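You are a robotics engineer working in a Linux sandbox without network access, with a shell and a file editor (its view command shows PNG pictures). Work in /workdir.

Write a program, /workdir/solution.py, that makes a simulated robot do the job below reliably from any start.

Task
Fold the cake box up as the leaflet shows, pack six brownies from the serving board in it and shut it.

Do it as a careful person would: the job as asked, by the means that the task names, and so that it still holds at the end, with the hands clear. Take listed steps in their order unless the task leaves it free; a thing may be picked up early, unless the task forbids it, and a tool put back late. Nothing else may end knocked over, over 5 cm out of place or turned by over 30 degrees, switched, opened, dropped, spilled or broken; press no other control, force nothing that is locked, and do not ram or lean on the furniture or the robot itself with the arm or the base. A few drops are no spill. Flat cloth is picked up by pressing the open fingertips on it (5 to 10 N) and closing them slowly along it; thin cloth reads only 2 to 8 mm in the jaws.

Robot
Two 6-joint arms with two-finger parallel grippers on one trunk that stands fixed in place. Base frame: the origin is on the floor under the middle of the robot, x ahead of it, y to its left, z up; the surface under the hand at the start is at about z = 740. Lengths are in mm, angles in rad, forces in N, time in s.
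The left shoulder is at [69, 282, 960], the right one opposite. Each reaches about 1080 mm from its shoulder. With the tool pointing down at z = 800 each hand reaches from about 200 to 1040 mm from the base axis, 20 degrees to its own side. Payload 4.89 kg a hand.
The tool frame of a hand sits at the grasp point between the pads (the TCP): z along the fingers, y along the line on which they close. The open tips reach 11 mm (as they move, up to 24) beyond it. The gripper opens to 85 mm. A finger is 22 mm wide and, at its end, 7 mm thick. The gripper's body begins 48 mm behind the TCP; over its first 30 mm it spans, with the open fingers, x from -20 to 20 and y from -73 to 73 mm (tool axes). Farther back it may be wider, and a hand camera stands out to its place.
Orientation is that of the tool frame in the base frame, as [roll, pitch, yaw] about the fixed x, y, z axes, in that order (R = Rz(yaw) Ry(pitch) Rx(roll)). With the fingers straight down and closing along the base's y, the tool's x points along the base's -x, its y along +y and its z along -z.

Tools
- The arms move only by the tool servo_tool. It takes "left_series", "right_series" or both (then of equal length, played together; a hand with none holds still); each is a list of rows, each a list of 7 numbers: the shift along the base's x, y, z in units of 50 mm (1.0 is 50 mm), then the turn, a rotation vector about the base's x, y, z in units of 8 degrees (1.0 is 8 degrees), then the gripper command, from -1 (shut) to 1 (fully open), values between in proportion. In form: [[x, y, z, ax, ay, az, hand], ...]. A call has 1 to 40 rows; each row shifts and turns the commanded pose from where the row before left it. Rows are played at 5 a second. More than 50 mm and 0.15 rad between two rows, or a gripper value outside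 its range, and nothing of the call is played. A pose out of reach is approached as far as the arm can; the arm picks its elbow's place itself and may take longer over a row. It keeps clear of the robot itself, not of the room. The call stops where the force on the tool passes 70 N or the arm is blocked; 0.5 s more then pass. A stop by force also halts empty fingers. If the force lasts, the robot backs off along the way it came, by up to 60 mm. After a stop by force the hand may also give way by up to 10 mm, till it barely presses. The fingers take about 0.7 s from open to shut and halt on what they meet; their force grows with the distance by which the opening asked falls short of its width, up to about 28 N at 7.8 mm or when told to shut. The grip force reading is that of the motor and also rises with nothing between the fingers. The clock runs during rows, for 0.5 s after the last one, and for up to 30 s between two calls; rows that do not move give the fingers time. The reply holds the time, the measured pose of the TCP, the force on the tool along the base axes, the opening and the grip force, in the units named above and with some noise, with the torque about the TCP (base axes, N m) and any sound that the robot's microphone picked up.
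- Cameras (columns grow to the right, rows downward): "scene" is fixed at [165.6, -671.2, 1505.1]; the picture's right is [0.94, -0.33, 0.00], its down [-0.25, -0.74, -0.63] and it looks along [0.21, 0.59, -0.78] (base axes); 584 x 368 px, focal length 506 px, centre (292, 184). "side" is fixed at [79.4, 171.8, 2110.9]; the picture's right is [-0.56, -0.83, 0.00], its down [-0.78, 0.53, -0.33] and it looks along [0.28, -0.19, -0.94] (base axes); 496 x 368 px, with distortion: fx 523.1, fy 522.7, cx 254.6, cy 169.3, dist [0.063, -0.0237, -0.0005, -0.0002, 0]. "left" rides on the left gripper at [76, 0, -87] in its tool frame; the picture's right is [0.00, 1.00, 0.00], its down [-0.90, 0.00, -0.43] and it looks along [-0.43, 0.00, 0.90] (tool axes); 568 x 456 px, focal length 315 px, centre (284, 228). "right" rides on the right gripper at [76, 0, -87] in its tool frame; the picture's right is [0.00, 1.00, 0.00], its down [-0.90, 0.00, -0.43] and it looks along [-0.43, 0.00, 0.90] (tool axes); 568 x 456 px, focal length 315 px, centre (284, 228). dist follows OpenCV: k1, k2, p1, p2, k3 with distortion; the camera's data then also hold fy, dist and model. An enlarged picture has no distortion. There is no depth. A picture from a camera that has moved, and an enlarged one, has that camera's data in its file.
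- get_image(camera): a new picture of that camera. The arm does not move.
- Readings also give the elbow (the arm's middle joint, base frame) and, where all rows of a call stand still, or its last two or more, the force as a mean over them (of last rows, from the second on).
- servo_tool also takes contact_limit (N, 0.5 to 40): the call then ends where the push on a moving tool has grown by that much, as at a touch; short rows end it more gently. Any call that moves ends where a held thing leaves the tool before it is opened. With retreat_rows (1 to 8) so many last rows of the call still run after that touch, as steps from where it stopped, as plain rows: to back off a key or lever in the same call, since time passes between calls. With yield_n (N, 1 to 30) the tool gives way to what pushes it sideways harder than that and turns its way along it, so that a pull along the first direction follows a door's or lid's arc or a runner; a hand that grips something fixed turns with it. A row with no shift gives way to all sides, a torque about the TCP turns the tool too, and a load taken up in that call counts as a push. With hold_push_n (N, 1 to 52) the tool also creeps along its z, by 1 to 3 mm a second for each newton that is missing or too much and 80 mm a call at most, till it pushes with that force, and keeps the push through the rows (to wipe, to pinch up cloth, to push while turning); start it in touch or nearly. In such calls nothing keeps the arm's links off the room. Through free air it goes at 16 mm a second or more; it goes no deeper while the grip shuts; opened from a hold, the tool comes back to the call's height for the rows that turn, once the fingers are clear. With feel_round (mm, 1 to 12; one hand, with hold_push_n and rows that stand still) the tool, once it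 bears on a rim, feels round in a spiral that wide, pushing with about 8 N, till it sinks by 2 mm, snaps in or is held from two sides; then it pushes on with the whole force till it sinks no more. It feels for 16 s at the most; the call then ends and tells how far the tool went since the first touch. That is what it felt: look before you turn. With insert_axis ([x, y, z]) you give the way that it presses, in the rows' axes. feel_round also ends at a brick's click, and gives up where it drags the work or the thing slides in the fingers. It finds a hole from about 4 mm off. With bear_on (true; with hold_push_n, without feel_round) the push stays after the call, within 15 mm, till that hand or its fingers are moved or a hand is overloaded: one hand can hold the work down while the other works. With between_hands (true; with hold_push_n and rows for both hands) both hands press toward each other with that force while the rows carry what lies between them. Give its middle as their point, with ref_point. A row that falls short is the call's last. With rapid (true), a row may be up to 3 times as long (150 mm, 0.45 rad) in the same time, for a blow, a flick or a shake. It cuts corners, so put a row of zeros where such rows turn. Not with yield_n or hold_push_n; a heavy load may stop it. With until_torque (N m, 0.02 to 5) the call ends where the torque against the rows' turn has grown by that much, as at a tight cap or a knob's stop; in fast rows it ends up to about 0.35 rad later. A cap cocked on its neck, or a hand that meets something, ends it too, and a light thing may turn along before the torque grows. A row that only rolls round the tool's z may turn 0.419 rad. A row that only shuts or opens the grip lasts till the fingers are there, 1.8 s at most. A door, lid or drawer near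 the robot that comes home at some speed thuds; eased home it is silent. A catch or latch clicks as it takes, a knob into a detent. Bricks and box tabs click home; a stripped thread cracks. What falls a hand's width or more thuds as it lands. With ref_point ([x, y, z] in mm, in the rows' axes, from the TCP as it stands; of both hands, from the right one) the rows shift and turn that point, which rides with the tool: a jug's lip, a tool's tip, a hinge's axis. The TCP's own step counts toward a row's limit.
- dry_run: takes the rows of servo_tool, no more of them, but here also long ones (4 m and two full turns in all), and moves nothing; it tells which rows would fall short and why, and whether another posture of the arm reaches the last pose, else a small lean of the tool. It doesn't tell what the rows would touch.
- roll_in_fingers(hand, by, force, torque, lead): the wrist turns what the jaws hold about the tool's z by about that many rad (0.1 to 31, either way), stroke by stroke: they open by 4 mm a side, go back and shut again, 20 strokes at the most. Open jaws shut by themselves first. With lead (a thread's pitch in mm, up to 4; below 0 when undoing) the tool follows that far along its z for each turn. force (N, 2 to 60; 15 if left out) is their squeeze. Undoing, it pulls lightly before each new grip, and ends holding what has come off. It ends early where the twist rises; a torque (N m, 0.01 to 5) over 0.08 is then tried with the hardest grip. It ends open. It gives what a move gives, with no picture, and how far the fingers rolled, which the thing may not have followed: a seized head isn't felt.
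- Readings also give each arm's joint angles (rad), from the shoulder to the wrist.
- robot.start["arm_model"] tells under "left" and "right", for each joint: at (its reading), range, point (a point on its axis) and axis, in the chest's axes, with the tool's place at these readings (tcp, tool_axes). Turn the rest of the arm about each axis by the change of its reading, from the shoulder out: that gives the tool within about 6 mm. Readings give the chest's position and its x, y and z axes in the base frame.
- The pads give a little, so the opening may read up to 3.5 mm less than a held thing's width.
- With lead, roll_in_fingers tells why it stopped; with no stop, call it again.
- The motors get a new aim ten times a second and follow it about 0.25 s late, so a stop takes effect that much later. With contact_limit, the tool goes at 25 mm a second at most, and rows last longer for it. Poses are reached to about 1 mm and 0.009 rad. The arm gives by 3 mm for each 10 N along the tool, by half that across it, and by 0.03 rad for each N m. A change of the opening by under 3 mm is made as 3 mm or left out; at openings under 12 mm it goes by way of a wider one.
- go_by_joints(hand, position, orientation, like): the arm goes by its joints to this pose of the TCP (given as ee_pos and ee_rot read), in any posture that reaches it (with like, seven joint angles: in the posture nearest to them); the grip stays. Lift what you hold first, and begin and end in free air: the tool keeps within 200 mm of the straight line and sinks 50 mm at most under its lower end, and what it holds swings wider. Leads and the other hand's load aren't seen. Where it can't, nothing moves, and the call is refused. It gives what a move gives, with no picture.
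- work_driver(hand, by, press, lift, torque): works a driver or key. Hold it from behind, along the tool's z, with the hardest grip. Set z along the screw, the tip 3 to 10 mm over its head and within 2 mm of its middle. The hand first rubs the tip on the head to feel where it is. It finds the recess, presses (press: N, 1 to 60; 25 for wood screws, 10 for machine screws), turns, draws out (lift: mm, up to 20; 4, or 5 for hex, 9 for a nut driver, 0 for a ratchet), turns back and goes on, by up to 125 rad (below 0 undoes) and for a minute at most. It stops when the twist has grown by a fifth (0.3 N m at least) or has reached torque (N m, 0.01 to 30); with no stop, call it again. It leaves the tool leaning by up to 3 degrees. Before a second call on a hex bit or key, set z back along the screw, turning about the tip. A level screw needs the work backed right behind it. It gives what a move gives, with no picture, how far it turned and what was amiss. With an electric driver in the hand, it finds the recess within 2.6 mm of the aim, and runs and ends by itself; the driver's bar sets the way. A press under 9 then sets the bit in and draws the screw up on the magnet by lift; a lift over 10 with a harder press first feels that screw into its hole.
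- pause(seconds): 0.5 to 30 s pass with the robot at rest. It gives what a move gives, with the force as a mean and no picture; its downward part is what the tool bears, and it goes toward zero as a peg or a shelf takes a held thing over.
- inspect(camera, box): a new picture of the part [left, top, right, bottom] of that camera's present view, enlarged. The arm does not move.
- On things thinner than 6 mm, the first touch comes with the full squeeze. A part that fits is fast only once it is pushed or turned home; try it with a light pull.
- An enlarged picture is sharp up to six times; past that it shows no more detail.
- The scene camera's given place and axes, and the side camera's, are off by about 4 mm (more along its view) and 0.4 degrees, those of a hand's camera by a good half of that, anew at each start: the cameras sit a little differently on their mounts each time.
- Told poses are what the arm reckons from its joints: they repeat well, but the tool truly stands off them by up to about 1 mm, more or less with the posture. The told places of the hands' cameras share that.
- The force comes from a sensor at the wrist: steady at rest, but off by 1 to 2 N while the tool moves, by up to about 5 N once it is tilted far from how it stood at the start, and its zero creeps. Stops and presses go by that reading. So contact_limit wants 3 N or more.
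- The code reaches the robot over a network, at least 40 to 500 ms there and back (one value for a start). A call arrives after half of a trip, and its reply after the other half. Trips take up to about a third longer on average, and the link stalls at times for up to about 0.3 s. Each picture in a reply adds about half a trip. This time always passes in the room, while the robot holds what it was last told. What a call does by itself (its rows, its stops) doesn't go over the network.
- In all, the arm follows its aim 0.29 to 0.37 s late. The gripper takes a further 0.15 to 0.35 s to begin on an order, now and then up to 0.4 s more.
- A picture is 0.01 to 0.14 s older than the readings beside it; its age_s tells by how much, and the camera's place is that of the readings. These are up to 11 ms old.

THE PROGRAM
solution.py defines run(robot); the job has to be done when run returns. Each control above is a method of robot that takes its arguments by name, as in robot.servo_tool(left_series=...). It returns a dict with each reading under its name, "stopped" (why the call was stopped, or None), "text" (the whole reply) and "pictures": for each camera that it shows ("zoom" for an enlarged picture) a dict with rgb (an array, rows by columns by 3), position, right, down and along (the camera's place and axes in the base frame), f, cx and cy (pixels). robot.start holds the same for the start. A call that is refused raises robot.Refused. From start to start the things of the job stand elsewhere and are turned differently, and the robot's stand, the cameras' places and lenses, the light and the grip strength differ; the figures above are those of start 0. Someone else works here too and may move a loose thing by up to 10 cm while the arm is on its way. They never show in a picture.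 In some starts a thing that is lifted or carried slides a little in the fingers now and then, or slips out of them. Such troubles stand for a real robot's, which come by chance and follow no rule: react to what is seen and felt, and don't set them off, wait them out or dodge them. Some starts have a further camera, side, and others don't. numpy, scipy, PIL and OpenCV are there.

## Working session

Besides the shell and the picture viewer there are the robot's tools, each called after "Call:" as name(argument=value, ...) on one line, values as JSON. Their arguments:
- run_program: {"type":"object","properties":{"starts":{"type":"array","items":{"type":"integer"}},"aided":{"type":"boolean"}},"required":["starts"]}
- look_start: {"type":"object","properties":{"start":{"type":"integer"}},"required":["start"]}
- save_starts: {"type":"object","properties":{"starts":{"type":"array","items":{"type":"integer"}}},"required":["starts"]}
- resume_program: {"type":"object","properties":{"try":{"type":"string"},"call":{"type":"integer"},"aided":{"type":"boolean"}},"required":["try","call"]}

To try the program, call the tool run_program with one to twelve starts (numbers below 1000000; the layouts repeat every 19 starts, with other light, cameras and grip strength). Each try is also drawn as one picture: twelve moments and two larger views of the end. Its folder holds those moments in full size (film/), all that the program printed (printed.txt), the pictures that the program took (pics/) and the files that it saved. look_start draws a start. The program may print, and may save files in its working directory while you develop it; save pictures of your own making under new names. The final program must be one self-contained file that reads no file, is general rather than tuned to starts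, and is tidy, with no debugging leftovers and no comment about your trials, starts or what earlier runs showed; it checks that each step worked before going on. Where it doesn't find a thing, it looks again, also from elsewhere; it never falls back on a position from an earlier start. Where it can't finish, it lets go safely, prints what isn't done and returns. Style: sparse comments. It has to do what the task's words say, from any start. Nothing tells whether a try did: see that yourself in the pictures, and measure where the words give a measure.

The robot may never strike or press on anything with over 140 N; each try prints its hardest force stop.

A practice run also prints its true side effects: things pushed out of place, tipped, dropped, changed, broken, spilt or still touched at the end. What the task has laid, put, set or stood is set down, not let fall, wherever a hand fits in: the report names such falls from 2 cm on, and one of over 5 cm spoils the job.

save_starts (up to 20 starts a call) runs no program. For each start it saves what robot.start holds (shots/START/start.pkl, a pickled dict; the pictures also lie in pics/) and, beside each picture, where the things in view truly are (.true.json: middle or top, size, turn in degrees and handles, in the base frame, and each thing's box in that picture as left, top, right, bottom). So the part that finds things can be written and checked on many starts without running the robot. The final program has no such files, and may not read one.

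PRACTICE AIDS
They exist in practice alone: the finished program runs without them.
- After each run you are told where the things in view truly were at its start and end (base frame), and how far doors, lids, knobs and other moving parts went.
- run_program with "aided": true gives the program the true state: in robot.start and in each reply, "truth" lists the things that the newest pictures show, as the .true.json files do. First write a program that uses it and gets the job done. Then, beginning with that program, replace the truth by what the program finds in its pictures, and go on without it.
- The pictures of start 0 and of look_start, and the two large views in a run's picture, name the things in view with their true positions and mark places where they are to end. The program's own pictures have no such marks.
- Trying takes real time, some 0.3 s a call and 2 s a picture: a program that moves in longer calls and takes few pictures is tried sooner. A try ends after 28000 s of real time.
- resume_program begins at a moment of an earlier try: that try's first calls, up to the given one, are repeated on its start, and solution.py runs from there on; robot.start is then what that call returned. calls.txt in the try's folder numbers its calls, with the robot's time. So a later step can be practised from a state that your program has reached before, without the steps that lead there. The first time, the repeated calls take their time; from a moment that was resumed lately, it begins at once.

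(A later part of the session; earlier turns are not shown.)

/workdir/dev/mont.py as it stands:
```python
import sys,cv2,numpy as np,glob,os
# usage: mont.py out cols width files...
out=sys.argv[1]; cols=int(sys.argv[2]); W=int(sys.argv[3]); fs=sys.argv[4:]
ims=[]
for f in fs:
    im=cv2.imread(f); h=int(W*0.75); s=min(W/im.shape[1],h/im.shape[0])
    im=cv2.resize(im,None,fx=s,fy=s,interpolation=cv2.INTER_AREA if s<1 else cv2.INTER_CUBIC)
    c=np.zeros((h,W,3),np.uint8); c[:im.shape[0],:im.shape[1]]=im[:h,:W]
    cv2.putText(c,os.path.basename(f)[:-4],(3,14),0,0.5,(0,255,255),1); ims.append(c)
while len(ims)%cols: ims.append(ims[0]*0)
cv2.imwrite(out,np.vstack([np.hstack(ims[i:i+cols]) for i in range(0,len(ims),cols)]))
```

Call:
run_program(starts=[374,375,376,377,378,379,380,381,382,383,386,391])

```text
start 374: the program ran to its end; ended at 1158 s after 434 calls; force stops 0; side effects: none; picture: runs/221_start374/film.png
truly, at the start (base frame, mm): cake box middle [742.0, 198.0, 741.0], turned 135.0 degrees; brownie middle [747.0, -111.0, 759.0], turned -129.0 degrees; cake box inside top [741.0, 197.0, 743.0], turned 135.0 degrees; brownie middle [981.0, 162.0, 759.0], turned -128.0 degrees; brownie middle [838.0, 1.0, 759.0], turned -126.0 degrees; brownie middle [935.0, 107.0, 759.0], turned -135.0 degrees; brownie middle [890.0, 51.0, 759.0], turned -130.0 degrees; brownie middle [792.0, -55.0, 759.0], turned -133.0 degrees; cake box right side middle [671.0, 269.0, 741.0], turned to 0.0 degrees (shut 90.0, open 0.0); leaflet middle [984.0, -172.0, 873.0], turned -139.0 degrees; cake box right back ear middle [596.0, 194.0, 741.0], turned to 0.0 degrees (shut 90.0, open 0.0); cake box right front ear middle [747.0, 345.0, 741.0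], turned to 0.0 degrees (shut 90.0, open 0.0); cake box left lid wing middle [659.0, -16.0, 741.0], turned to 0.0 degrees (shut 90.0, open 0.0); cake box front wall middle [817.0, 273.0, 741.0], turned to -0.0 degrees (shut 90.0, open 0.0); cake box back wall middle [667.0, 122.0, 741.0], turned to -0.0 degrees (shut 90.0, open 0.0); cake box right lid wing middle [529.0, 114.0, 741.0], turned to 0.0 degrees (shut 90.0, open 0.0)
truly, at the end (base frame, mm): cake box middle [727.0, 168.0, 741.0], turned 141.0 degrees; brownie middle [710.0, 220.0, 754.0], turned -129.0 degrees; cake box inside top [726.0, 166.0, 743.0], turned 141.0 degrees; brownie middle [746.0, 190.0, 754.0], turned -129.0 degrees; brownie middle [781.0, 161.0, 754.0], turned -129.0 degrees; brownie middle [671.0, 173.0, 754.0], turned -129.0 degrees; brownie middle [706.0, 143.0, 754.0], turned -130.0 degrees; brownie middle [744.0, 117.0, 754.0], turned -129.0 degrees
truly, parts that move: cake box right side turns from 90 (shut) to 0 (open) degrees: 0 at the start, 0 to 147.9 on the way, 89.2 at the end; cake box right back ear turns from 90 (shut) to 0 (open) degrees: 0 at the start, -32.7 to 157.8 on the way, 89.2 at the end; cake box right front ear turns from 90 (shut) to 0 (open) degrees: 0 at the start, -32.7 to 156.1 on the way, 89.5 at the end; cake box left lid wing turns from 90 (shut) to 0 (open) degrees: 0 at the start, 0 to 172 on the way, 93.7 at the end; cake box front wall turns from 90 (shut) to 0 (open) degrees: -0 at the start, -0.1 to 91.1 on the way, 89.2 at the end; cake box back wall turns from 90 (shut) to 0 (open) degrees: -0 at the start, -0.1 to 90.6 on the way, 86.8 at the end; cake box right lid wing turns from 90 (shut) to 0 (open) degrees: 0 at the start, 0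 to 172 on the way, 93.2 at the end; cake box lid flap turns from 90 (shut) to 0 (open) degrees: 0 at the start, 0 to 100.8 on the way, 85.1 at the end
The box is folded, packed with six brownies and shut.

start 375: the program ran to its end; ended at 1033 s after 448 calls; force stops 0; side effects: none; picture: runs/221_start375/film.png
truly, at the start (base frame, mm): cake box middle [582.0, -19.0, 741.0], turned 129.0 degrees; brownie middle [696.0, -143.0, 759.0], turned -135.0 degrees; cake box inside top [581.0, -20.0, 743.0], turned 129.0 degrees; brownie middle [589.0, -240.0, 759.0], turned -138.0 degrees; brownie middle [796.0, -40.0, 759.0], turned -133.0 degrees; brownie middle [640.0, -189.0, 759.0], turned -131.0 degrees; brownie middle [746.0, -92.0, 759.0], turned -140.0 degrees; brownie middle [539.0, -292.0, 759.0], turned -134.0 degrees; cake box right front ear middle [602.0, 127.0, 741.0], turned to 0.0 degrees (shut 90.0, open 0.0); cake box inner wall middle [700.0, 77.0, 741.0], turned to 0.0 degrees (shut 90.0, open 0.0); cake box wall top middle [682.0, 63.0, 741.0], turned to 0.0 degrees (shut 90.0, open 0.0); cake box front wall middle [665.0, 49.0, 741.0], turned to -0.0 degrees (shut 90.0, open 0.0); cake box right side middle [518.0, 60.0, 741.0], turned to 0.0 degrees (shut 90.0, open 0.0); cake box left front ear middle [729.0, -29.0, 741.0], turned to 0.0 degrees (shut 90.0, open 0.0); cake box left lid wing middle [478.0, -223.0, 741.0], turned to 0.0 degrees (shut 90.0, open 0.0); cake box right back ear middle [437.0, -7.0, 741.0], turned to 0.0 degrees (shut 90.0, open 0.0)
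truly, at the end (base frame, mm): cake box middle [661.0, 97.0, 741.0], turned 136.0 degrees; brownie middle [648.0, 151.0, 754.0], turned -134.0 degrees; cake box inside top [659.0, 96.0, 743.0], turned 136.0 degrees; brownie middle [682.0, 119.0, 754.0], turned -135.0 degrees; brownie middle [714.0, 87.0, 754.0], turned -134.0 degrees; brownie middle [606.0, 110.0, 754.0], turned -134.0 degrees; brownie middle [638.0, 75.0, 754.0], turned -135.0 degrees; brownie middle [672.0, 44.0, 754.0], turned 136.0 degrees; serving board middle [669.0, -168.0, 744.0], turned -137.0 degrees
truly, parts that move: cake box right front ear turns from 90 (shut) to 0 (open) degrees: 0 at the start, -49 to 161.1 on the way, 89.5 at the end; cake box inner wall turns from 90 (shut) to 0 (open) degrees: 0 at the start, -2.2 to 107.1 on the way, 86.5 at the end; cake box wall top turns from 90 (shut) to 0 (open) degrees: 0 at the start, 0 to 108.9 on the way, 92.5 at the end; cake box front wall turns from 90 (shut) to 0 (open) degrees: -0 at the start, -0.1 to 91.7 on the way, 89.2 at the end; cake box right side turns from 90 (shut) to 0 (open) degrees: 0 at the start, 0 to 151.9 on the way, 89.3 at the end; cake box left front ear turns from 90 (shut) to 0 (open) degrees: 0 at the start, -29.1 to 154.2 on the way, 89.5 at the end; cake box left lid wing turns from 90 (shut) to 0 (open) degrees: 0 at the start, 0 to 172 on the way, 92.8 at the end; cake box right back ear turns from 90 (shut) to 0 (open) degrees: 0 at the start, -49 to 158.1 on the way, 89.2 at the end
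The box is folded, packed with six brownies and shut.

start 376: the program ran to its end; ended at 1248 s after 492 calls; force stops 0; side effects: none; picture: runs/221_start376/film.png
truly, at the start (base frame, mm): cake box middle [693.0, 57.0, 742.0], turned 135.0 degrees; brownie middle [793.0, -106.0, 759.0], turned -131.0 degrees; cake box inside top [692.0, 56.0, 743.0], turned 135.0 degrees; brownie middle [695.0, -212.0, 759.0], turned -134.0 degrees; brownie middle [650.0, -267.0, 759.0], turned -130.0 degrees; brownie middle [741.0, -156.0, 759.0], turned -127.0 degrees; brownie middle [884.0, 6.0, 759.0], turned -129.0 degrees; brownie middle [839.0, -50.0, 759.0], turned -136.0 degrees; cake box right side middle [622.0, 129.0, 742.0], turned to -0.0 degrees (shut 90.0, open 0.0); cake box right back ear middle [547.0, 55.0, 742.0], turned to 0.0 degrees (shut 90.0, open 0.0); cake box left lid wing middle [608.0, -156.0, 741.0], turned to 0.0 degrees (shut 90.0, open 0.0); cake box right front ear middle [699.0, 204.0, 742.0], turned to -0.0 degrees (shut 90.0, open 0.0); cake box back wall middle [617.0, -18.0, 742.0], turned to -0.1 degrees (shut 90.0, open 0.0); cake box right lid wing middle [479.0, -25.0, 741.0], turned to 0.0 degrees (shut 90.0, open 0.0); leaflet middle [979.0, -235.0, 873.0], turned -137.0 degrees; serving board middle [769.0, -132.0, 744.0], turned -132.0 degrees
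truly, at the end (base frame, mm): cake box middle [680.0, 72.0, 741.0], turned 142.0 degrees; brownie middle [661.0, 124.0, 754.0], turned -128.0 degrees; cake box inside top [679.0, 71.0, 743.0], turned 142.0 degrees; brownie middle [697.0, 96.0, 754.0], turned -128.0 degrees; brownie middle [734.0, 69.0, 754.0], turned -128.0 degrees; brownie middle [625.0, 77.0, 754.0], turned -128.0 degrees; brownie middle [660.0, 48.0, 754.0], turned -128.0 degrees; brownie middle [695.0, 20.0, 754.0], turned -128.0 degrees
truly, parts that move: cake box right side turns from 90 (shut) to 0 (open) degrees: -0 at the start, -0 to 146.4 on the way, 89.1 at the end; cake box right back ear turns from 90 (shut) to 0 (open) degrees: 0 at the start, -27.9 to 155.4 on the way, 89.2 at the end; cake box left lid wing turns from 90 (shut) to 0 (open) degrees: 0 at the start, 0 to 172 on the way, 93.3 at the end; cake box right front ear turns from 90 (shut) to 0 (open) degrees: -0 at the start, -27.9 to 154.7 on the way, 89.5 at the end; cake box back wall turns from 90 (shut) to 0 (open) degrees: -0.1 at the start, -0.1 to 90.6 on the way, 86.8 at the end; cake box right lid wing turns from 90 (shut) to 0 (open) degrees: 0 at the start, 0 to 172 on the way, 93.1 at the end; cake box left back ear turns from 90 (shut) to 0 (open) degrees: 0 at the start, -31.9 to 152.8 on the way, 89.2 at the end; cake box lid flap turns from 90 (shut) to 0 (open) degrees: 0 at the start, 0 to 99.4 on the way, 85.4 at the end
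The box is folded, packed with six brownies and shut.

start 377: the program ran to its end; ended at 1121 s after 450 calls; force stops 0; side effects: none; picture: runs/221_start377/film.png
truly, at the start (base frame, mm): cake box middle [670.0, 213.0, 742.0], turned -47.0 degrees; brownie middle [837.0, 91.0, 759.0], turned -138.0 degrees; cake box inside top [671.0, 215.0, 743.0], turned -47.0 degrees; brownie middle [639.0, -117.0, 759.0], turned -132.0 degrees; brownie middle [885.0, 145.0, 759.0], turned -131.0 degrees; brownie middle [687.0, -63.0, 759.0], turned -136.0 degrees; brownie middle [735.0, -10.0, 759.0], turned -129.0 degrees; brownie middle [789.0, 38.0, 759.0], turned -133.0 degrees; cake box left back ear middle [678.0, 359.0, 742.0], turned to 0.0 degrees (shut 90.0, open 0.0); cake box left side middle [601.0, 287.0, 742.0], turned to -0.0 degrees (shut 90.0, open 0.0); cake box left lid wing middle [760.0, 424.0, 741.0], turned to 0.0 degrees (shut 90.0, open 0.0); cake box back wall middle [747.0, 286.0, 742.0], turned to -0.1 degrees (shut 90.0, open 0.0); cake box lid middle [821.0, 356.0, 741.0], turned to 0.1 degrees (shut 90.0, open 0.0); cake box left front ear middle [523.0, 213.0, 742.0], turned to -0.0 degrees (shut 90.0, open 0.0); cake box right back ear middle [816.0, 213.0, 742.0], turned to 0.0 degrees (shut 90.0, open 0.0); cake box front wall middle [593.0, 140.0, 742.0], turned to -0.0 degrees (shut 90.0, open 0.0)
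truly, at the end (base frame, mm): cake box middle [598.0, 124.0, 741.0], turned -46.0 degrees; brownie middle [544.0, 136.0, 754.0], turned -135.0 degrees; cake box inside top [599.0, 125.0, 743.0], turned -46.0 degrees; brownie middle [577.0, 104.0, 754.0], turned -135.0 degrees; brownie middle [609.0, 71.0, 754.0], turned -135.0 degrees; brownie middle [586.0, 180.0, 754.0], turned 135.0 degrees; brownie middle [619.0, 147.0, 754.0], turned -135.0 degrees; brownie middle [652.0, 113.0, 754.0], turned -136.0 degrees; cake box left back ear middle [616.0, 225.0, 761.0], turned to 89.2 degrees (shut 90.0, open 0.0); cake box left lid wing middle [548.0, 182.0, 765.0], turned to 93.1 degrees (shut 90.0, open 0.0); cake box left side middle [541.0, 183.0, 761.0], turned to 89.3 degrees (shut 90.0, open 0.0)
truly, parts that move: cake box left back ear turns from 90 (shut) to 0 (open) degrees: 0 at the start, -39 to 155.5 on the way, 89.2 at the end; cake box left side turns from 90 (shut) to 0 (open) degrees: -0 at the start, -0 to 149.3 on the way, 89.3 at the end; cake box left lid wing turns from 90 (shut) to 0 (open) degrees: 0 at the start, 0 to 172 on the way, 93.1 at the end; cake box back wall turns from 90 (shut) to 0 (open) degrees: -0.1 at the start, -0.2 to 90.6 on the way, 86.8 at the end; cake box lid turns from 90 (shut) to 0 (open) degrees: 0.1 at the start, -1.1 to 93.9 on the way, 93.9 at the end; cake box left front ear turns from 90 (shut) to 0 (open) degrees: -0 at the start, -39.1 to 155.8 on the way, 89.5 at the end; cake box right back ear turns from 90 (shut) to 0 (open) degrees: 0 at the start, -57.9 to 156.9 on the way, 89.2 at the end; cake box front wall turns from 90 (shut) to 0 (open) degrees: -0 at the start, -0 to 90.8 on the way, 89.2 at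 the end
The box is folded, packed with six brownies and shut.

start 378: the program ran to its end; ended at 1058 s after 429 calls; force stops 0; side effects: none; picture: runs/221_start378/film.png
truly, at the start (base frame, mm): cake box middle [638.0, 193.0, 741.0], turned 146.0 degrees; brownie middle [771.0, 7.0, 759.0], turned -137.0 degrees; cake box inside top [637.0, 192.0, 743.0], turned 146.0 degrees; brownie middle [626.0, -152.0, 759.0], turned -135.0 degrees; brownie middle [818.0, 62.0, 759.0], turned -130.0 degrees; brownie middle [725.0, -48.0, 759.0], turned -132.0 degrees; brownie middle [672.0, -97.0, 759.0], turned -128.0 degrees; brownie middle [579.0, -207.0, 759.0], turned -131.0 degrees; cake box right side middle [554.0, 250.0, 741.0], turned to 0.0 degrees (shut 90.0, open 0.0); cake box right back ear middle [495.0, 163.0, 741.0], turned to 0.0 degrees (shut 90.0, open 0.0); cake box back wall middle [578.0, 105.0, 741.0], turned to -0.0 degrees (shut 90.0, open 0.0); cake box right front ear middle [615.0, 339.0, 741.0], turned to 0.0 degrees (shut 90.0, open 0.0); cake box front wall middle [698.0, 281.0, 741.0], turned to -0.0 degrees (shut 90.0, open 0.0); cake box wall top middle [711.0, 300.0, 741.0], turned to 0.0 degrees (shut 90.0, open 0.0); cake box left side middle [722.0, 136.0, 741.0], turned to 0.0 degrees (shut 90.0, open 0.0); cake box inner wall middle [723.0, 319.0, 741.0], turned to 0.0 degrees (shut 90.0, open 0.0)
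truly, at the end (base frame, mm): cake box middle [632.0, 144.0, 741.0], turned 140.0 degrees; brownie middle [614.0, 196.0, 754.0], turned -131.0 degrees; cake box inside top [631.0, 143.0, 743.0], turned 140.0 degrees; brownie middle [649.0, 166.0, 754.0], turned -131.0 degrees; brownie middle [685.0, 136.0, 754.0], turned -131.0 degrees; brownie middle [575.0, 148.0, 754.0], turned -131.0 degrees; brownie middle [610.0, 119.0, 754.0], turned -131.0 degrees; brownie middle [644.0, 90.0, 754.0], turned -131.0 degrees; cake box right front ear middle [642.0, 245.0, 761.0], turned to 89.5 degrees (shut 90.0, open 0.0); cake box right side middle [569.0, 197.0, 761.0], turned to 89.1 degrees (shut 90.0, open 0.0); cake box right lid wing middle [570.0, 190.0, 765.0], turned to 92.8 degrees (shut 90.0, open 0.0)
truly, parts that move: cake box right side turns from 90 (shut) to 0 (open) degrees: 0 at the start, 0 to 150.8 on the way, 89.1 at the end; cake box right back ear turns from 90 (shut) to 0 (open) degrees: 0 at the start, -45 to 157.5 on the way, 89.2 at the end; cake box back wall turns from 90 (shut) to 0 (open) degrees: -0 at the start, -0.1 to 90.6 on the way, 86.8 at the end; cake box right front ear turns from 90 (shut) to 0 (open) degrees: 0 at the start, -45.1 to 157.5 on the way, 89.5 at the end; cake box front wall turns from 90 (shut) to 0 (open) degrees: -0 at the start, -0 to 91 on the way, 89.2 at the end; cake box wall top turns from 90 (shut) to 0 (open) degrees: 0 at the start, 0 to 104.1 on the way, 90.5 at the end; cake box left side turns from 90 (shut) to 0 (open) degrees: 0 at the start, 0 to 146.5 on the way, 89.1 at the end; cake box inner wall turns from 90 (shut) to 0 (open) degrees: 0 at the start, -2.4 to 110.9 on the way, 88.5 at the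 end
The box is folded, packed with six brownies and shut.

start 379: the program ran to its end; ended at 1039 s after 441 calls; force stops 0; side effects: none; picture: runs/221_start379/film.png
truly, at the start (base frame, mm): cake box middle [719.0, 202.0, 742.0], turned 123.0 degrees; brownie middle [907.0, 145.0, 759.0], turned -133.0 degrees; cake box inside top [717.0, 201.0, 743.0], turned 123.0 degrees; brownie middle [650.0, -108.0, 759.0], turned -134.0 degrees; brownie middle [750.0, -4.0, 759.0], turned -131.0 degrees; brownie middle [857.0, 93.0, 759.0], turned -140.0 degrees; brownie middle [807.0, 41.0, 759.0], turned -135.0 degrees; brownie middle [700.0, -56.0, 759.0], turned -138.0 degrees; cake box right side middle [664.0, 287.0, 742.0], turned to -0.0 degrees (shut 90.0, open 0.0); cake box right back ear middle [575.0, 229.0, 742.0], turned to 0.0 degrees (shut 90.0, open 0.0); leaflet middle [904.0, -187.0, 873.0], turned -154.0 degrees; cake box back wall middle [630.0, 144.0, 742.0], turned to -0.1 degrees (shut 90.0, open 0.0); cake box right front ear middle [754.0, 345.0, 742.0], turned to -0.0 degrees (shut 90.0, open 0.0); cake box right lid wing middle [493.0, 165.0, 742.0], turned to 0.0 degrees (shut 90.0, open 0.0); cake box left lid wing middle [593.0, 11.0, 741.0], turned to 0.0 degrees (shut 90.0, open 0.0); cake box front wall middle [808.0, 260.0, 742.0], turned to -0.1 degrees (shut 90.0, open 0.0)
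truly, at the end (base frame, mm): cake box middle [655.0, 164.0, 741.0], turned 136.0 degrees; brownie middle [642.0, 216.0, 754.0], turned -134.0 degrees; cake box inside top [654.0, 162.0, 743.0], turned 136.0 degrees; brownie middle [675.0, 184.0, 754.0], turned -134.0 degrees; brownie middle [707.0, 153.0, 754.0], turned -134.0 degrees; brownie middle [600.0, 174.0, 754.0], turned -134.0 degrees; brownie middle [633.0, 142.0, 754.0], turned -134.0 degrees; brownie middle [667.0, 110.0, 754.0], turned -134.0 degrees; cake box right side middle [596.0, 220.0, 761.0], turned to 89.3 degrees (shut 90.0, open 0.0); cake box right lid wing middle [596.0, 213.0, 765.0], turned to 92.4 degrees (shut 90.0, open 0.0); cake box right front ear middle [671.0, 264.0, 761.0], turned to 89.5 degrees (shut 90.0, open 0.0)
truly, parts that move: cake box right side turns from 90 (shut) to 0 (open) degrees: -0 at the start, -0 to 155.6 on the way, 89.3 at the end; cake box right back ear turns from 90 (shut) to 0 (open) degrees: 0 at the start, -61.8 to 156.6 on the way, 89.2 at the end; cake box back wall turns from 90 (shut) to 0 (open) degrees: -0.1 at the start, -0.1 to 90.6 on the way, 86.8 at the end; cake box right front ear turns from 90 (shut) to 0 (open) degrees: -0 at the start, -61.8 to 156.8 on the way, 89.5 at the end; cake box right lid wing turns from 90 (shut) to 0 (open) degrees: 0 at the start, 0 to 172 on the way, 92.4 at the end; cake box left lid wing turns from 90 (shut) to 0 (open) degrees: 0 at the start, 0 to 172 on the way, 93.3 at the end; cake box front wall turns from 90 (shut) to 0 (open) degrees: -0.1 at the start, -0.1 to 91.4 on the way, 89.2 at the end; cake box left back ear turns from 90 (shut) to 0 (open) degrees: -0 at the start, -25.8 to 153.9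 on the way, 89.2 at the end
The box is folded, packed with six brownies and shut.

start 380: the program ran to its end; ended at 1027 s after 429 calls; force stops 0; side effects: none; picture: runs/221_start380/film.png
truly, at the start (base frame, mm): cake box middle [374.0, -56.0, 742.0], turned 175.0 degrees; brownie middle [551.0, 113.0, 759.0], turned -96.0 degrees; cake box inside top [373.0, -57.0, 743.0], turned 175.0 degrees; brownie middle [552.0, 40.0, 759.0], turned -91.0 degrees; brownie middle [551.0, 185.0, 759.0], turned -89.0 degrees; brownie middle [545.0, -175.0, 759.0], turned -90.0 degrees; brownie middle [544.0, -31.0, 759.0], turned -87.0 degrees; brownie middle [544.0, -103.0, 759.0], turned -94.0 degrees; cake box left lid wing middle [446.0, -273.0, 741.0], turned to 0.0 degrees (shut 90.0, open 0.0); cake box left back ear middle [465.0, -170.0, 742.0], turned to 0.0 degrees (shut 90.0, open 0.0); cake box lid middle [355.0, -262.0, 741.0], turned to 0.1 degrees (shut 90.0, open 0.0); snowman head middle [553.0, 413.0, 767.0], turned -90.0 degrees; cake box left side middle [474.0, -65.0, 742.0], turned to -0.0 degrees (shut 90.0, open 0.0); cake box back wall middle [364.0, -162.0, 742.0], turned to -0.1 degrees (shut 90.0, open 0.0); fir tree middle [649.0, 438.0, 790.0], turned -90.0 degrees; cake box lid flap middle [347.0, -358.0, 741.0], turned to -0.0 degrees (shut 90.0, open 0.0)
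truly, at the end (base frame, mm): cake box middle [353.0, 62.0, 741.0], turned -180.0 degrees; brownie middle [305.0, 91.0, 754.0], turned -90.0 degrees; cake box inside top [353.0, 61.0, 743.0], turned -180.0 degrees; brownie middle [351.0, 93.0, 754.0], turned -90.0 degrees; brownie middle [397.0, 92.0, 754.0], turned -90.0 degrees; brownie middle [307.0, 31.0, 754.0], turned -90.0 degrees; brownie middle [353.0, 32.0, 754.0], turned -90.0 degrees; brownie middle [399.0, 32.0, 754.0], turned -90.0 degrees; snowman head middle [553.0, 413.0, 767.0], turned -90.0 degrees; cake box wall top middle [353.0, 146.0, 780.0], turned to 92.9 degrees (shut 90.0, open 0.0); cake box left front ear middle [410.0, 146.0, 761.0], turned to 89.5 degrees (shut 90.0, open 0.0); snowman body middle [553.0, 463.0, 766.0], turned -90.0 degrees; wafer roll middle [495.0, 485.0, 762.0], turned 0.0 degrees; cake box front wall middle [353.0, 149.0, 761.0], turned to 89.2 degrees (shut 90.0, open 0.0); cake box inner wall middle [353.0, 142.0, 761.0], turned to 86.1 degrees (shut 90.0, open 0.0); cake box lid flap middle [353.0, 138.0, 763.0], turned to 85.2 degrees (shut 90.0, open 0.0)
truly, parts that move: cake box left lid wing turns from 90 (shut) to 0 (open) degrees: 0 at the start, 0 to 172 on the way, 93.2 at the end; cake box left back ear turns from 90 (shut) to 0 (open) degrees: 0 at the start, -53.6 to 155.4 on the way, 89.2 at the end; cake box lid turns from 90 (shut) to 0 (open) degrees: 0.1 at the start, -0.6 to 94.1 on the way, 94.1 at the end; cake box left side turns from 90 (shut) to 0 (open) degrees: -0 at the start, -0 to 153.3 on the way, 89.3 at the end; cake box back wall turns from 90 (shut) to 0 (open) degrees: -0.1 at the start, -0.1 to 90.6 on the way, 86.8 at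 the end; cake box lid flap turns from 90 (shut) to 0 (open) degrees: -0 at the start, -0 to 103.4 on the way, 85.2 at the end; cake box inner wall turns from 90 (shut) to 0 (open) degrees: 0 at the start, -2.5 to 109 on the way, 86.1 at the end; cake box wall top turns from 90 (shut) to 0 (open) degrees: 0 at the start, 0 to 101.8 on the way, 92.9 at the end
The box is folded, packed with six brownies and shut.

start 381: the program ran to its end; ended at 1008 s after 440 calls; force stops 0; side effects: none; picture: runs/221_start381/film.png
truly, at the start (base frame, mm): cake box middle [567.0, 21.0, 742.0], turned -50.0 degrees; brownie middle [810.0, 8.0, 759.0], turned -135.0 degrees; cake box inside top [569.0, 22.0, 743.0], turned -50.0 degrees; brownie middle [623.0, -212.0, 759.0], turned -129.0 degrees; brownie middle [854.0, 64.0, 759.0], turned -128.0 degrees; brownie middle [713.0, -99.0, 759.0], turned -126.0 degrees; brownie middle [765.0, -49.0, 759.0], turned -130.0 degrees; brownie middle [668.0, -156.0, 759.0], turned -133.0 degrees; cake box left back ear middle [584.0, 166.0, 742.0], turned to 0.0 degrees (shut 90.0, open 0.0); cake box left side middle [503.0, 99.0, 742.0], turned to -0.0 degrees (shut 90.0, open 0.0); cake box left lid wing middle [670.0, 225.0, 741.0], turned to 0.0 degrees (shut 90.0, open 0.0); cake box back wall middle [649.0, 89.0, 742.0], turned to -0.1 degrees (shut 90.0, open 0.0); leaflet middle [820.0, -332.0, 873.0], turned -131.0 degrees; cake box left front ear middle [420.0, 30.0, 742.0], turned to -0.0 degrees (shut 90.0, open 0.0); cake box lid middle [727.0, 153.0, 741.0], turned to 0.1 degrees (shut 90.0, open 0.0); cake box front wall middle [485.0, -47.0, 742.0], turned to -0.0 degrees (shut 90.0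, open 0.0)
truly, at the end (base frame, mm): cake box middle [593.0, 51.0, 741.0], turned -42.0 degrees; brownie middle [539.0, 60.0, 754.0], turned -132.0 degrees; cake box inside top [594.0, 52.0, 743.0], turned -42.0 degrees; brownie middle [572.0, 29.0, 754.0], turned -132.0 degrees; brownie middle [606.0, -1.0, 754.0], turned -132.0 degrees; brownie middle [579.0, 105.0, 754.0], turned -132.0 degrees; brownie middle [612.0, 75.0, 754.0], turned -132.0 degrees; brownie middle [646.0, 45.0, 754.0], turned -132.0 degrees; cake box left back ear middle [605.0, 153.0, 761.0], turned to 89.2 degrees (shut 90.0, open 0.0); leaflet middle [820.0, -332.0, 873.0], turned -131.0 degrees; cake box left lid wing middle [539.0, 106.0, 765.0], turned to 92.5 degrees (shut 90.0, open 0.0); cake box left side middle [532.0, 106.0, 761.0], turned to 89.3 degrees (shut 90.0, open 0.0)
truly, parts that move: cake box left back ear turns from 90 (shut) to 0 (open) degrees: 0 at the start, -28.3 to 155.3 on the way, 89.2 at the end; cake box left side turns from 90 (shut) to 0 (open) degrees: -0 at the start, -0 to 146.8 on the way, 89.3 at the end; cake box left lid wing turns from 90 (shut) to 0 (open) degrees: 0 at the start, 0 to 172 on the way, 92.5 at the end; cake box back wall turns from 90 (shut) to 0 (open) degrees: -0.1 at the start, -0.1 to 90.6 on the way, 86.8 at the end; cake box left front ear turns from 90 (shut) to 0 (open) degrees: -0 at the start, -28.3 to 157.1 on the way, 89.5 at the end; cake box lid turns from 90 (shut) to 0 (open) degrees: 0.1 at the start, -1 to 93.8 on the way, 93.8 at the end; cake box front wall turns from 90 (shut) to 0 (open) degrees: -0 at the start, -0 to 90.8 on the way, 89.2 at the end; cake box right front ear turns from 90 (shut)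 to 0 (open) degrees: -0 at the start, -66.6 to 155 on the way, 89.5 at the end
The box is folded, packed with six brownies and shut.

start 382: the program ran to its end; ended at 991 s after 432 calls; force stops 0; side effects: none; picture: runs/221_start382/film.png
truly, at the start (base frame, mm): cake box middle [568.0, 36.0, 741.0], turned 102.0 degrees; brownie middle [892.0, 58.0, 759.0], turned -134.0 degrees; cake box inside top [566.0, 36.0, 743.0], turned 102.0 degrees; brownie middle [791.0, -45.0, 759.0], turned -136.0 degrees; brownie middle [842.0, 7.0, 759.0], turned -141.0 degrees; brownie middle [734.0, -89.0, 759.0], turned -132.0 degrees; brownie middle [632.0, -191.0, 759.0], turned -135.0 degrees; brownie middle [683.0, -140.0, 759.0], turned -139.0 degrees; cake box right front ear middle [652.0, 157.0, 741.0], turned to 0.0 degrees (shut 90.0, open 0.0); cake box right side middle [547.0, 136.0, 741.0], turned to 0.0 degrees (shut 90.0, open 0.0); cake box front wall middle [672.0, 58.0, 741.0], turned to -0.0 degrees (shut 90.0, open 0.0); cake box wall top middle [694.0, 63.0, 741.0], turned to -0.0 degrees (shut 90.0, open 0.0); cake box inner wall middle [716.0, 67.0, 741.0], turned to -0.0 degrees (shut 90.0, open 0.0); cake box right back ear middle [444.0, 114.0, 741.0], turned to 0.0 degrees (shut 90.0, open 0.0); cake box back wall middle [464.0, 15.0, 741.0], turned to -0.0 degrees (shut 90.0, open 0.0); leaflet middle [938.0, -201.0, 873.0], turned -129.0 degrees
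truly, at the end (base frame, mm): cake box middle [658.0, 101.0, 741.0], turned 135.0 degrees; brownie middle [646.0, 154.0, 754.0], turned -135.0 degrees; cake box inside top [657.0, 100.0, 743.0], turned 135.0 degrees; brownie middle [679.0, 122.0, 754.0], turned -135.0 degrees; brownie middle [712.0, 89.0, 754.0], turned -136.0 degrees; brownie middle [603.0, 112.0, 754.0], turned -135.0 degrees; brownie middle [636.0, 80.0, 754.0], turned -136.0 degrees; brownie middle [669.0, 46.0, 754.0], turned -135.0 degrees
truly, parts that move: cake box right front ear turns from 90 (shut) to 0 (open) degrees: 0 at the start, -65.7 to 156.4 on the way, 89.5 at the end; cake box right side turns from 90 (shut) to 0 (open) degrees: 0 at the start, 0 to 156.8 on the way, 89.3 at the end; cake box front wall turns from 90 (shut) to 0 (open) degrees: -0 at the start, -0 to 91 on the way, 89.2 at the end; cake box wall top turns from 90 (shut) to 0 (open) degrees: -0 at the start, -0 to 103.9 on the way, 92.8 at the end; cake box inner wall turns from 90 (shut) to 0 (open) degrees: -0 at the start, -1.8 to 109.3 on the way, 86.1 at the end; cake box right back ear turns from 90 (shut) to 0 (open) degrees: 0 at the start, -65.7 to 157.4 on the way, 89.2 at the end; cake box back wall turns from 90 (shut) to 0 (open) degrees: -0 at the start, -0.2 to 90.6 on the way, 86.9 at the end; cake box right lid wing turns from 90 (shut) to 0 (open) degrees: 0 at the start, 0 to 172 on the way, 92.5 at the end
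The box is folded, packed with six brownies and shut.

start 383: the program ran to its end; ended at 1101 s after 429 calls; force stops 0; side effects: none; picture: runs/221_start383/film.png
truly, at the start (base frame, mm): cake box middle [659.0, 134.0, 741.0], turned 113.0 degrees; brownie middle [728.0, -92.0, 759.0], turned -136.0 degrees; cake box inside top [658.0, 133.0, 743.0], turned 113.0 degrees; brownie middle [671.0, -136.0, 759.0], turned -132.0 degrees; brownie middle [779.0, -40.0, 759.0], turned -141.0 degrees; brownie middle [569.0, -238.0, 759.0], turned -135.0 degrees; brownie middle [620.0, -187.0, 759.0], turned -139.0 degrees; brownie middle [830.0, 11.0, 759.0], turned -134.0 degrees; cake box right back ear middle [523.0, 186.0, 741.0], turned to 0.0 degrees (shut 90.0, open 0.0); cake box back wall middle [562.0, 93.0, 741.0], turned to -0.0 degrees (shut 90.0, open 0.0); cake box right side middle [620.0, 227.0, 741.0], turned to 0.0 degrees (shut 90.0, open 0.0); leaflet middle [879.0, -260.0, 873.0], turned -141.0 degrees; cake box right lid wing middle [430.0, 137.0, 741.0], turned to 0.0 degrees (shut 90.0, open 0.0); cake box lid middle [469.0, 53.0, 741.0], turned to 0.0 degrees (shut 90.0, open 0.0); serving board middle [701.0, -115.0, 744.0], turned -137.0 degrees; cake box left back ear middle [602.0, 0.0, 741.0], turned to 0.0 degrees (shut 90.0, open 0.0)
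truly, at the end (base frame, mm): cake box middle [647.0, 106.0, 741.0], turned 135.0 degrees; brownie middle [636.0, 160.0, 754.0], turned -135.0 degrees; cake box inside top [646.0, 105.0, 743.0], turned 135.0 degrees; brownie middle [669.0, 127.0, 754.0], turned -136.0 degrees; brownie middle [701.0, 95.0, 754.0], turned -135.0 degrees; brownie middle [593.0, 118.0, 754.0], turned -135.0 degrees; brownie middle [626.0, 85.0, 754.0], turned -135.0 degrees; brownie middle [659.0, 52.0, 754.0], turned -136.0 degrees; cake box right side middle [590.0, 164.0, 761.0], turned to 89.2 degrees (shut 90.0, open 0.0)
truly, parts that move: cake box right back ear turns from 90 (shut) to 0 (open) degrees: 0 at the start, -48.9 to 155.1 on the way, 89.3 at the end; cake box back wall turns from 90 (shut) to 0 (open) degrees: -0 at the start, -0.1 to 90.6 on the way, 86.8 at the end; cake box right side turns from 90 (shut) to 0 (open) degrees: 0 at the start, 0 to 151.8 on the way, 89.2 at the end; cake box right lid wing turns from 90 (shut) to 0 (open) degrees: 0 at the start, 0 to 172 on the way, 93.1 at the end; cake box lid turns from 90 (shut) to 0 (open) degrees: 0 at the start, -1.1 to 94.3 on the way, 94.3 at the end; cake box left back ear turns from 90 (shut) to 0 (open) degrees: 0 at the start, -30.5 to 155.9 on the way, 89.3 at the end; cake box left lid wing turns from 90 (shut) to 0 (open) degrees: 0 at the start, 0 to 172 on the way, 93.1 at the end; cake box lid flap turns from 90 (shut) to 0 (open) degrees: 0 at the start, 0 to 96.8 on the way, 85 at the end
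The box is folded, packed with six brownies and shut.

start 386: the program ran to its end; ended at 1123 s after 488 calls; force stops 0; side effects: none; picture: runs/221_start386/film.png
truly, at the start (base frame, mm): cake box middle [414.0, 48.0, 741.0], turned 153.0 degrees; brownie middle [651.0, 30.0, 759.0], turned -86.0 degrees; cake box inside top [413.0, 46.0, 743.0], turned 153.0 degrees; brownie middle [644.0, 102.0, 759.0], turned -91.0 degrees; brownie middle [649.0, -42.0, 759.0], turned -82.0 degrees; brownie middle [636.0, 173.0, 759.0], turned -84.0 degrees; brownie middle [656.0, -114.0, 759.0], turned -89.0 degrees; brownie middle [664.0, -186.0, 759.0], turned -85.0 degrees; cake box left front ear middle [552.0, 99.0, 741.0], turned to -0.0 degrees (shut 90.0, open 0.0); cake box inner wall middle [482.0, 183.0, 741.0], turned to 0.0 degrees (shut 90.0, open 0.0); cake box wall top middle [472.0, 163.0, 741.0], turned to 0.0 degrees (shut 90.0, open 0.0); cake box left lid wing middle [402.0, -181.0, 741.0], turned to 0.0 degrees (shut 90.0, open 0.0); cake box front wall middle [462.0, 143.0, 741.0], turned to -0.0 degrees (shut 90.0, open 0.0); cake box left back ear middle [457.0, -92.0, 741.0], turned to 0.0 degrees (shut 90.0, open 0.0); snowman head middle [653.0, 413.0, 767.0], turned -90.0 degrees; serving board middle [652.0, -6.0, 744.0], turned -87.0 degrees
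truly, at the end (base frame, mm): cake box middle [457.0, -8.0, 741.0], turned -174.0 degrees; brownie middle [407.0, 17.0, 754.0], turned -84.0 degrees; cake box inside top [457.0, -10.0, 743.0], turned -174.0 degrees; brownie middle [453.0, 22.0, 754.0], turned -84.0 degrees; brownie middle [500.0, 27.0, 754.0], turned -84.0 degrees; brownie middle [414.0, -43.0, 754.0], turned -84.0 degrees; brownie middle [458.0, -38.0, 754.0], turned -174.0 degrees; brownie middle [505.0, -35.0, 754.0], turned -84.0 degrees; snowman head middle [653.0, 413.0, 767.0], turned -90.0 degrees; wafer roll middle [595.0, 485.0, 762.0], turned 0.0 degrees; snowman body middle [653.0, 463.0, 766.0], turned -90.0 degrees; cake box wall top middle [448.0, 75.0, 780.0], turned to 93.1 degrees (shut 90.0, open 0.0); cake box back wall middle [466.0, -96.0, 761.0], turned to 86.9 degrees (shut 90.0, open 0.0); candy stick middle [653.0, 511.0, 776.0], turned -90.0 degrees; cake box right back ear middle [406.0, -97.0, 761.0], turned to 89.2 degrees (shut 90.0, open 0.0); cake box front wall middle [448.0, 78.0, 761.0], turned to 89.2 degrees (shut 90.0, open 0.0)
truly, parts that move: cake box left front ear turns from 90 (shut) to 0 (open) degrees: -0 at the start, -47.5 to 151.6 on the way, 89.5 at the end; cake box inner wall turns from 90 (shut) to 0 (open) degrees: 0 at the start, -2 to 107.5 on the way, 85.8 at the end; cake box wall top turns from 90 (shut) to 0 (open) degrees: 0 at the start, 0 to 111 on the way, 93.1 at the end; cake box left lid wing turns from 90 (shut) to 0 (open) degrees: 0 at the start, 0 to 172 on the way, 92.8 at the end; cake box front wall turns from 90 (shut) to 0 (open) degrees: -0 at the start, -0.1 to 90.8 on the way, 89.2 at the end; cake box left back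 ear turns from 90 (shut) to 0 (open) degrees: 0 at the start, -47.4 to 155.9 on the way, 89.2 at the end; cake box lid turns from 90 (shut) to 0 (open) degrees: 0 at the start, -1.2 to 94.4 on the way, 94.4 at the end; cake box left side turns from 90 (shut) to 0 (open) degrees: 0 at the start, 0 to 151.6 on the way, 89.4 at the end
The box is folded, packed with six brownies and shut.

start 391: the program ran to its end; ended at 1009 s after 463 calls; force stops 0; side effects: none; picture: runs/221_start391/film.png
truly, at the start (base frame, mm): cake box middle [423.0, -108.0, 741.0], turned -147.0 degrees; brownie middle [634.0, 180.0, 759.0], turned -83.0 degrees; cake box inside top [424.0, -109.0, 743.0], turned -147.0 degrees; brownie middle [664.0, -178.0, 759.0], turned -84.0 degrees; brownie middle [648.0, -35.0, 759.0], turned -81.0 degrees; brownie middle [649.0, 37.0, 759.0], turned -85.0 degrees; brownie middle [656.0, -107.0, 759.0], turned -88.0 degrees; brownie middle [642.0, 109.0, 759.0], turned -90.0 degrees; cake box back wall middle [481.0, -197.0, 741.0], turned to -0.0 degrees (shut 90.0, open 0.0); cake box left back ear middle [565.0, -140.0, 741.0], turned to 0.0 degrees (shut 90.0, open 0.0); cake box lid middle [537.0, -281.0, 741.0], turned to 0.0 degrees (shut 90.0, open 0.0); cake box left lid wing middle [615.0, -233.0, 741.0], turned to 0.0 degrees (shut 90.0, open 0.0); cake box right back ear middle [397.0, -251.0, 741.0], turned to 0.0 degrees (shut 90.0, open 0.0); cake box right lid wing middle [462.0, -334.0, 741.0], turned to 0.0 degrees (shut 90.0, open 0.0); cake box left side middle [507.0, -52.0, 741.0], turned to 0.0 degrees (shut 90.0, open 0.0); snowman head middle [653.0, 413.0, 767.0], turned -90.0 degrees
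truly, at the end (base frame, mm): cake box middle [458.0, -3.0, 741.0], turned -175.0 degrees; brownie middle [410.0, 22.0, 754.0], turned -85.0 degrees; cake box inside top [458.0, -4.0, 743.0], turned -175.0 degrees; brownie middle [456.0, 27.0, 754.0], turned -85.0 degrees; brownie middle [502.0, 31.0, 754.0], turned -85.0 degrees; brownie middle [413.0, -37.0, 754.0], turned -175.0 degrees; brownie middle [459.0, -33.0, 754.0], turned -85.0 degrees; brownie middle [506.0, -29.0, 754.0], turned -85.0 degrees; snowman head middle [653.0, 413.0, 767.0], turned -90.0 degrees; wafer roll middle [595.0, 485.0, 762.0], turned 0.0 degrees; snowman body middle [653.0, 463.0, 766.0], turned -90.0 degrees; cake box wall top middle [451.0, 81.0, 780.0], turned to 90.9 degrees (shut 90.0, open 0.0); candy stick middle [653.0, 511.0, 776.0], turned -90.0 degrees; cake box back wall middle [465.0, -90.0, 761.0], turned to 86.9 degrees (shut 90.0, open 0.0); cake box front wall middle [451.0, 84.0, 761.0], turned to 89.2 degrees (shut 90.0, open 0.0); cake box right back ear middle [406.0, -91.0, 761.0], turned to 89.3 degrees (shut 90.0, open 0.0)
truly, parts that move: cake box back wall turns from 90 (shut) to 0 (open) degrees: -0 at the start, -0.5 to 90.6 on the way, 86.9 at the end; cake box left back ear turns from 90 (shut) to 0 (open) degrees: 0 at the start, -31.6 to 158 on the way, 89.3 at the end; cake box lid turns from 90 (shut) to 0 (open) degrees: 0 at the start, -0.6 to 94.4 on the way, 94.4 at the end; cake box left lid wing turns from 90 (shut) to 0 (open) degrees: 0 at the start, 0 to 172 on the way, 92.3 at the end; cake box right back ear turns from 90 (shut) to 0 (open) degrees: 0 at the start, -31.6 to 153.2 on the way, 89.3 at the end; cake box right lid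 wing turns from 90 (shut) to 0 (open) degrees: 0 at the start, 0 to 172 on the way, 92.6 at the end; cake box left side turns from 90 (shut) to 0 (open) degrees: 0 at the start, 0 to 147.6 on the way, 89.2 at the end; cake box lid flap turns from 90 (shut) to 0 (open) degrees: 0 at the start, 0 to 109.2 on the way, 84.9 at the end
The box is folded, packed with six brownies and shut.
```

```bash
cd /workdir && rm -f /tmp/ends/*; for d in runs/221_start*; do cp $(ls $d/pics/*.png | tail -1) /tmp/ends/$(basename $d).png; done; python dev/mont.py /tmp/ends.png 4 400 /tmp/ends/*.png; cmp solution.py dev/sol_221.py && echo same; grep -n -i -E "open\(|truth|trial|start ?[0-9]|debug|pickle" solution.py; python -m pyflakes solution.py 2>&1 | head
```

```text
same
python3.13: No module named pyflakes
```

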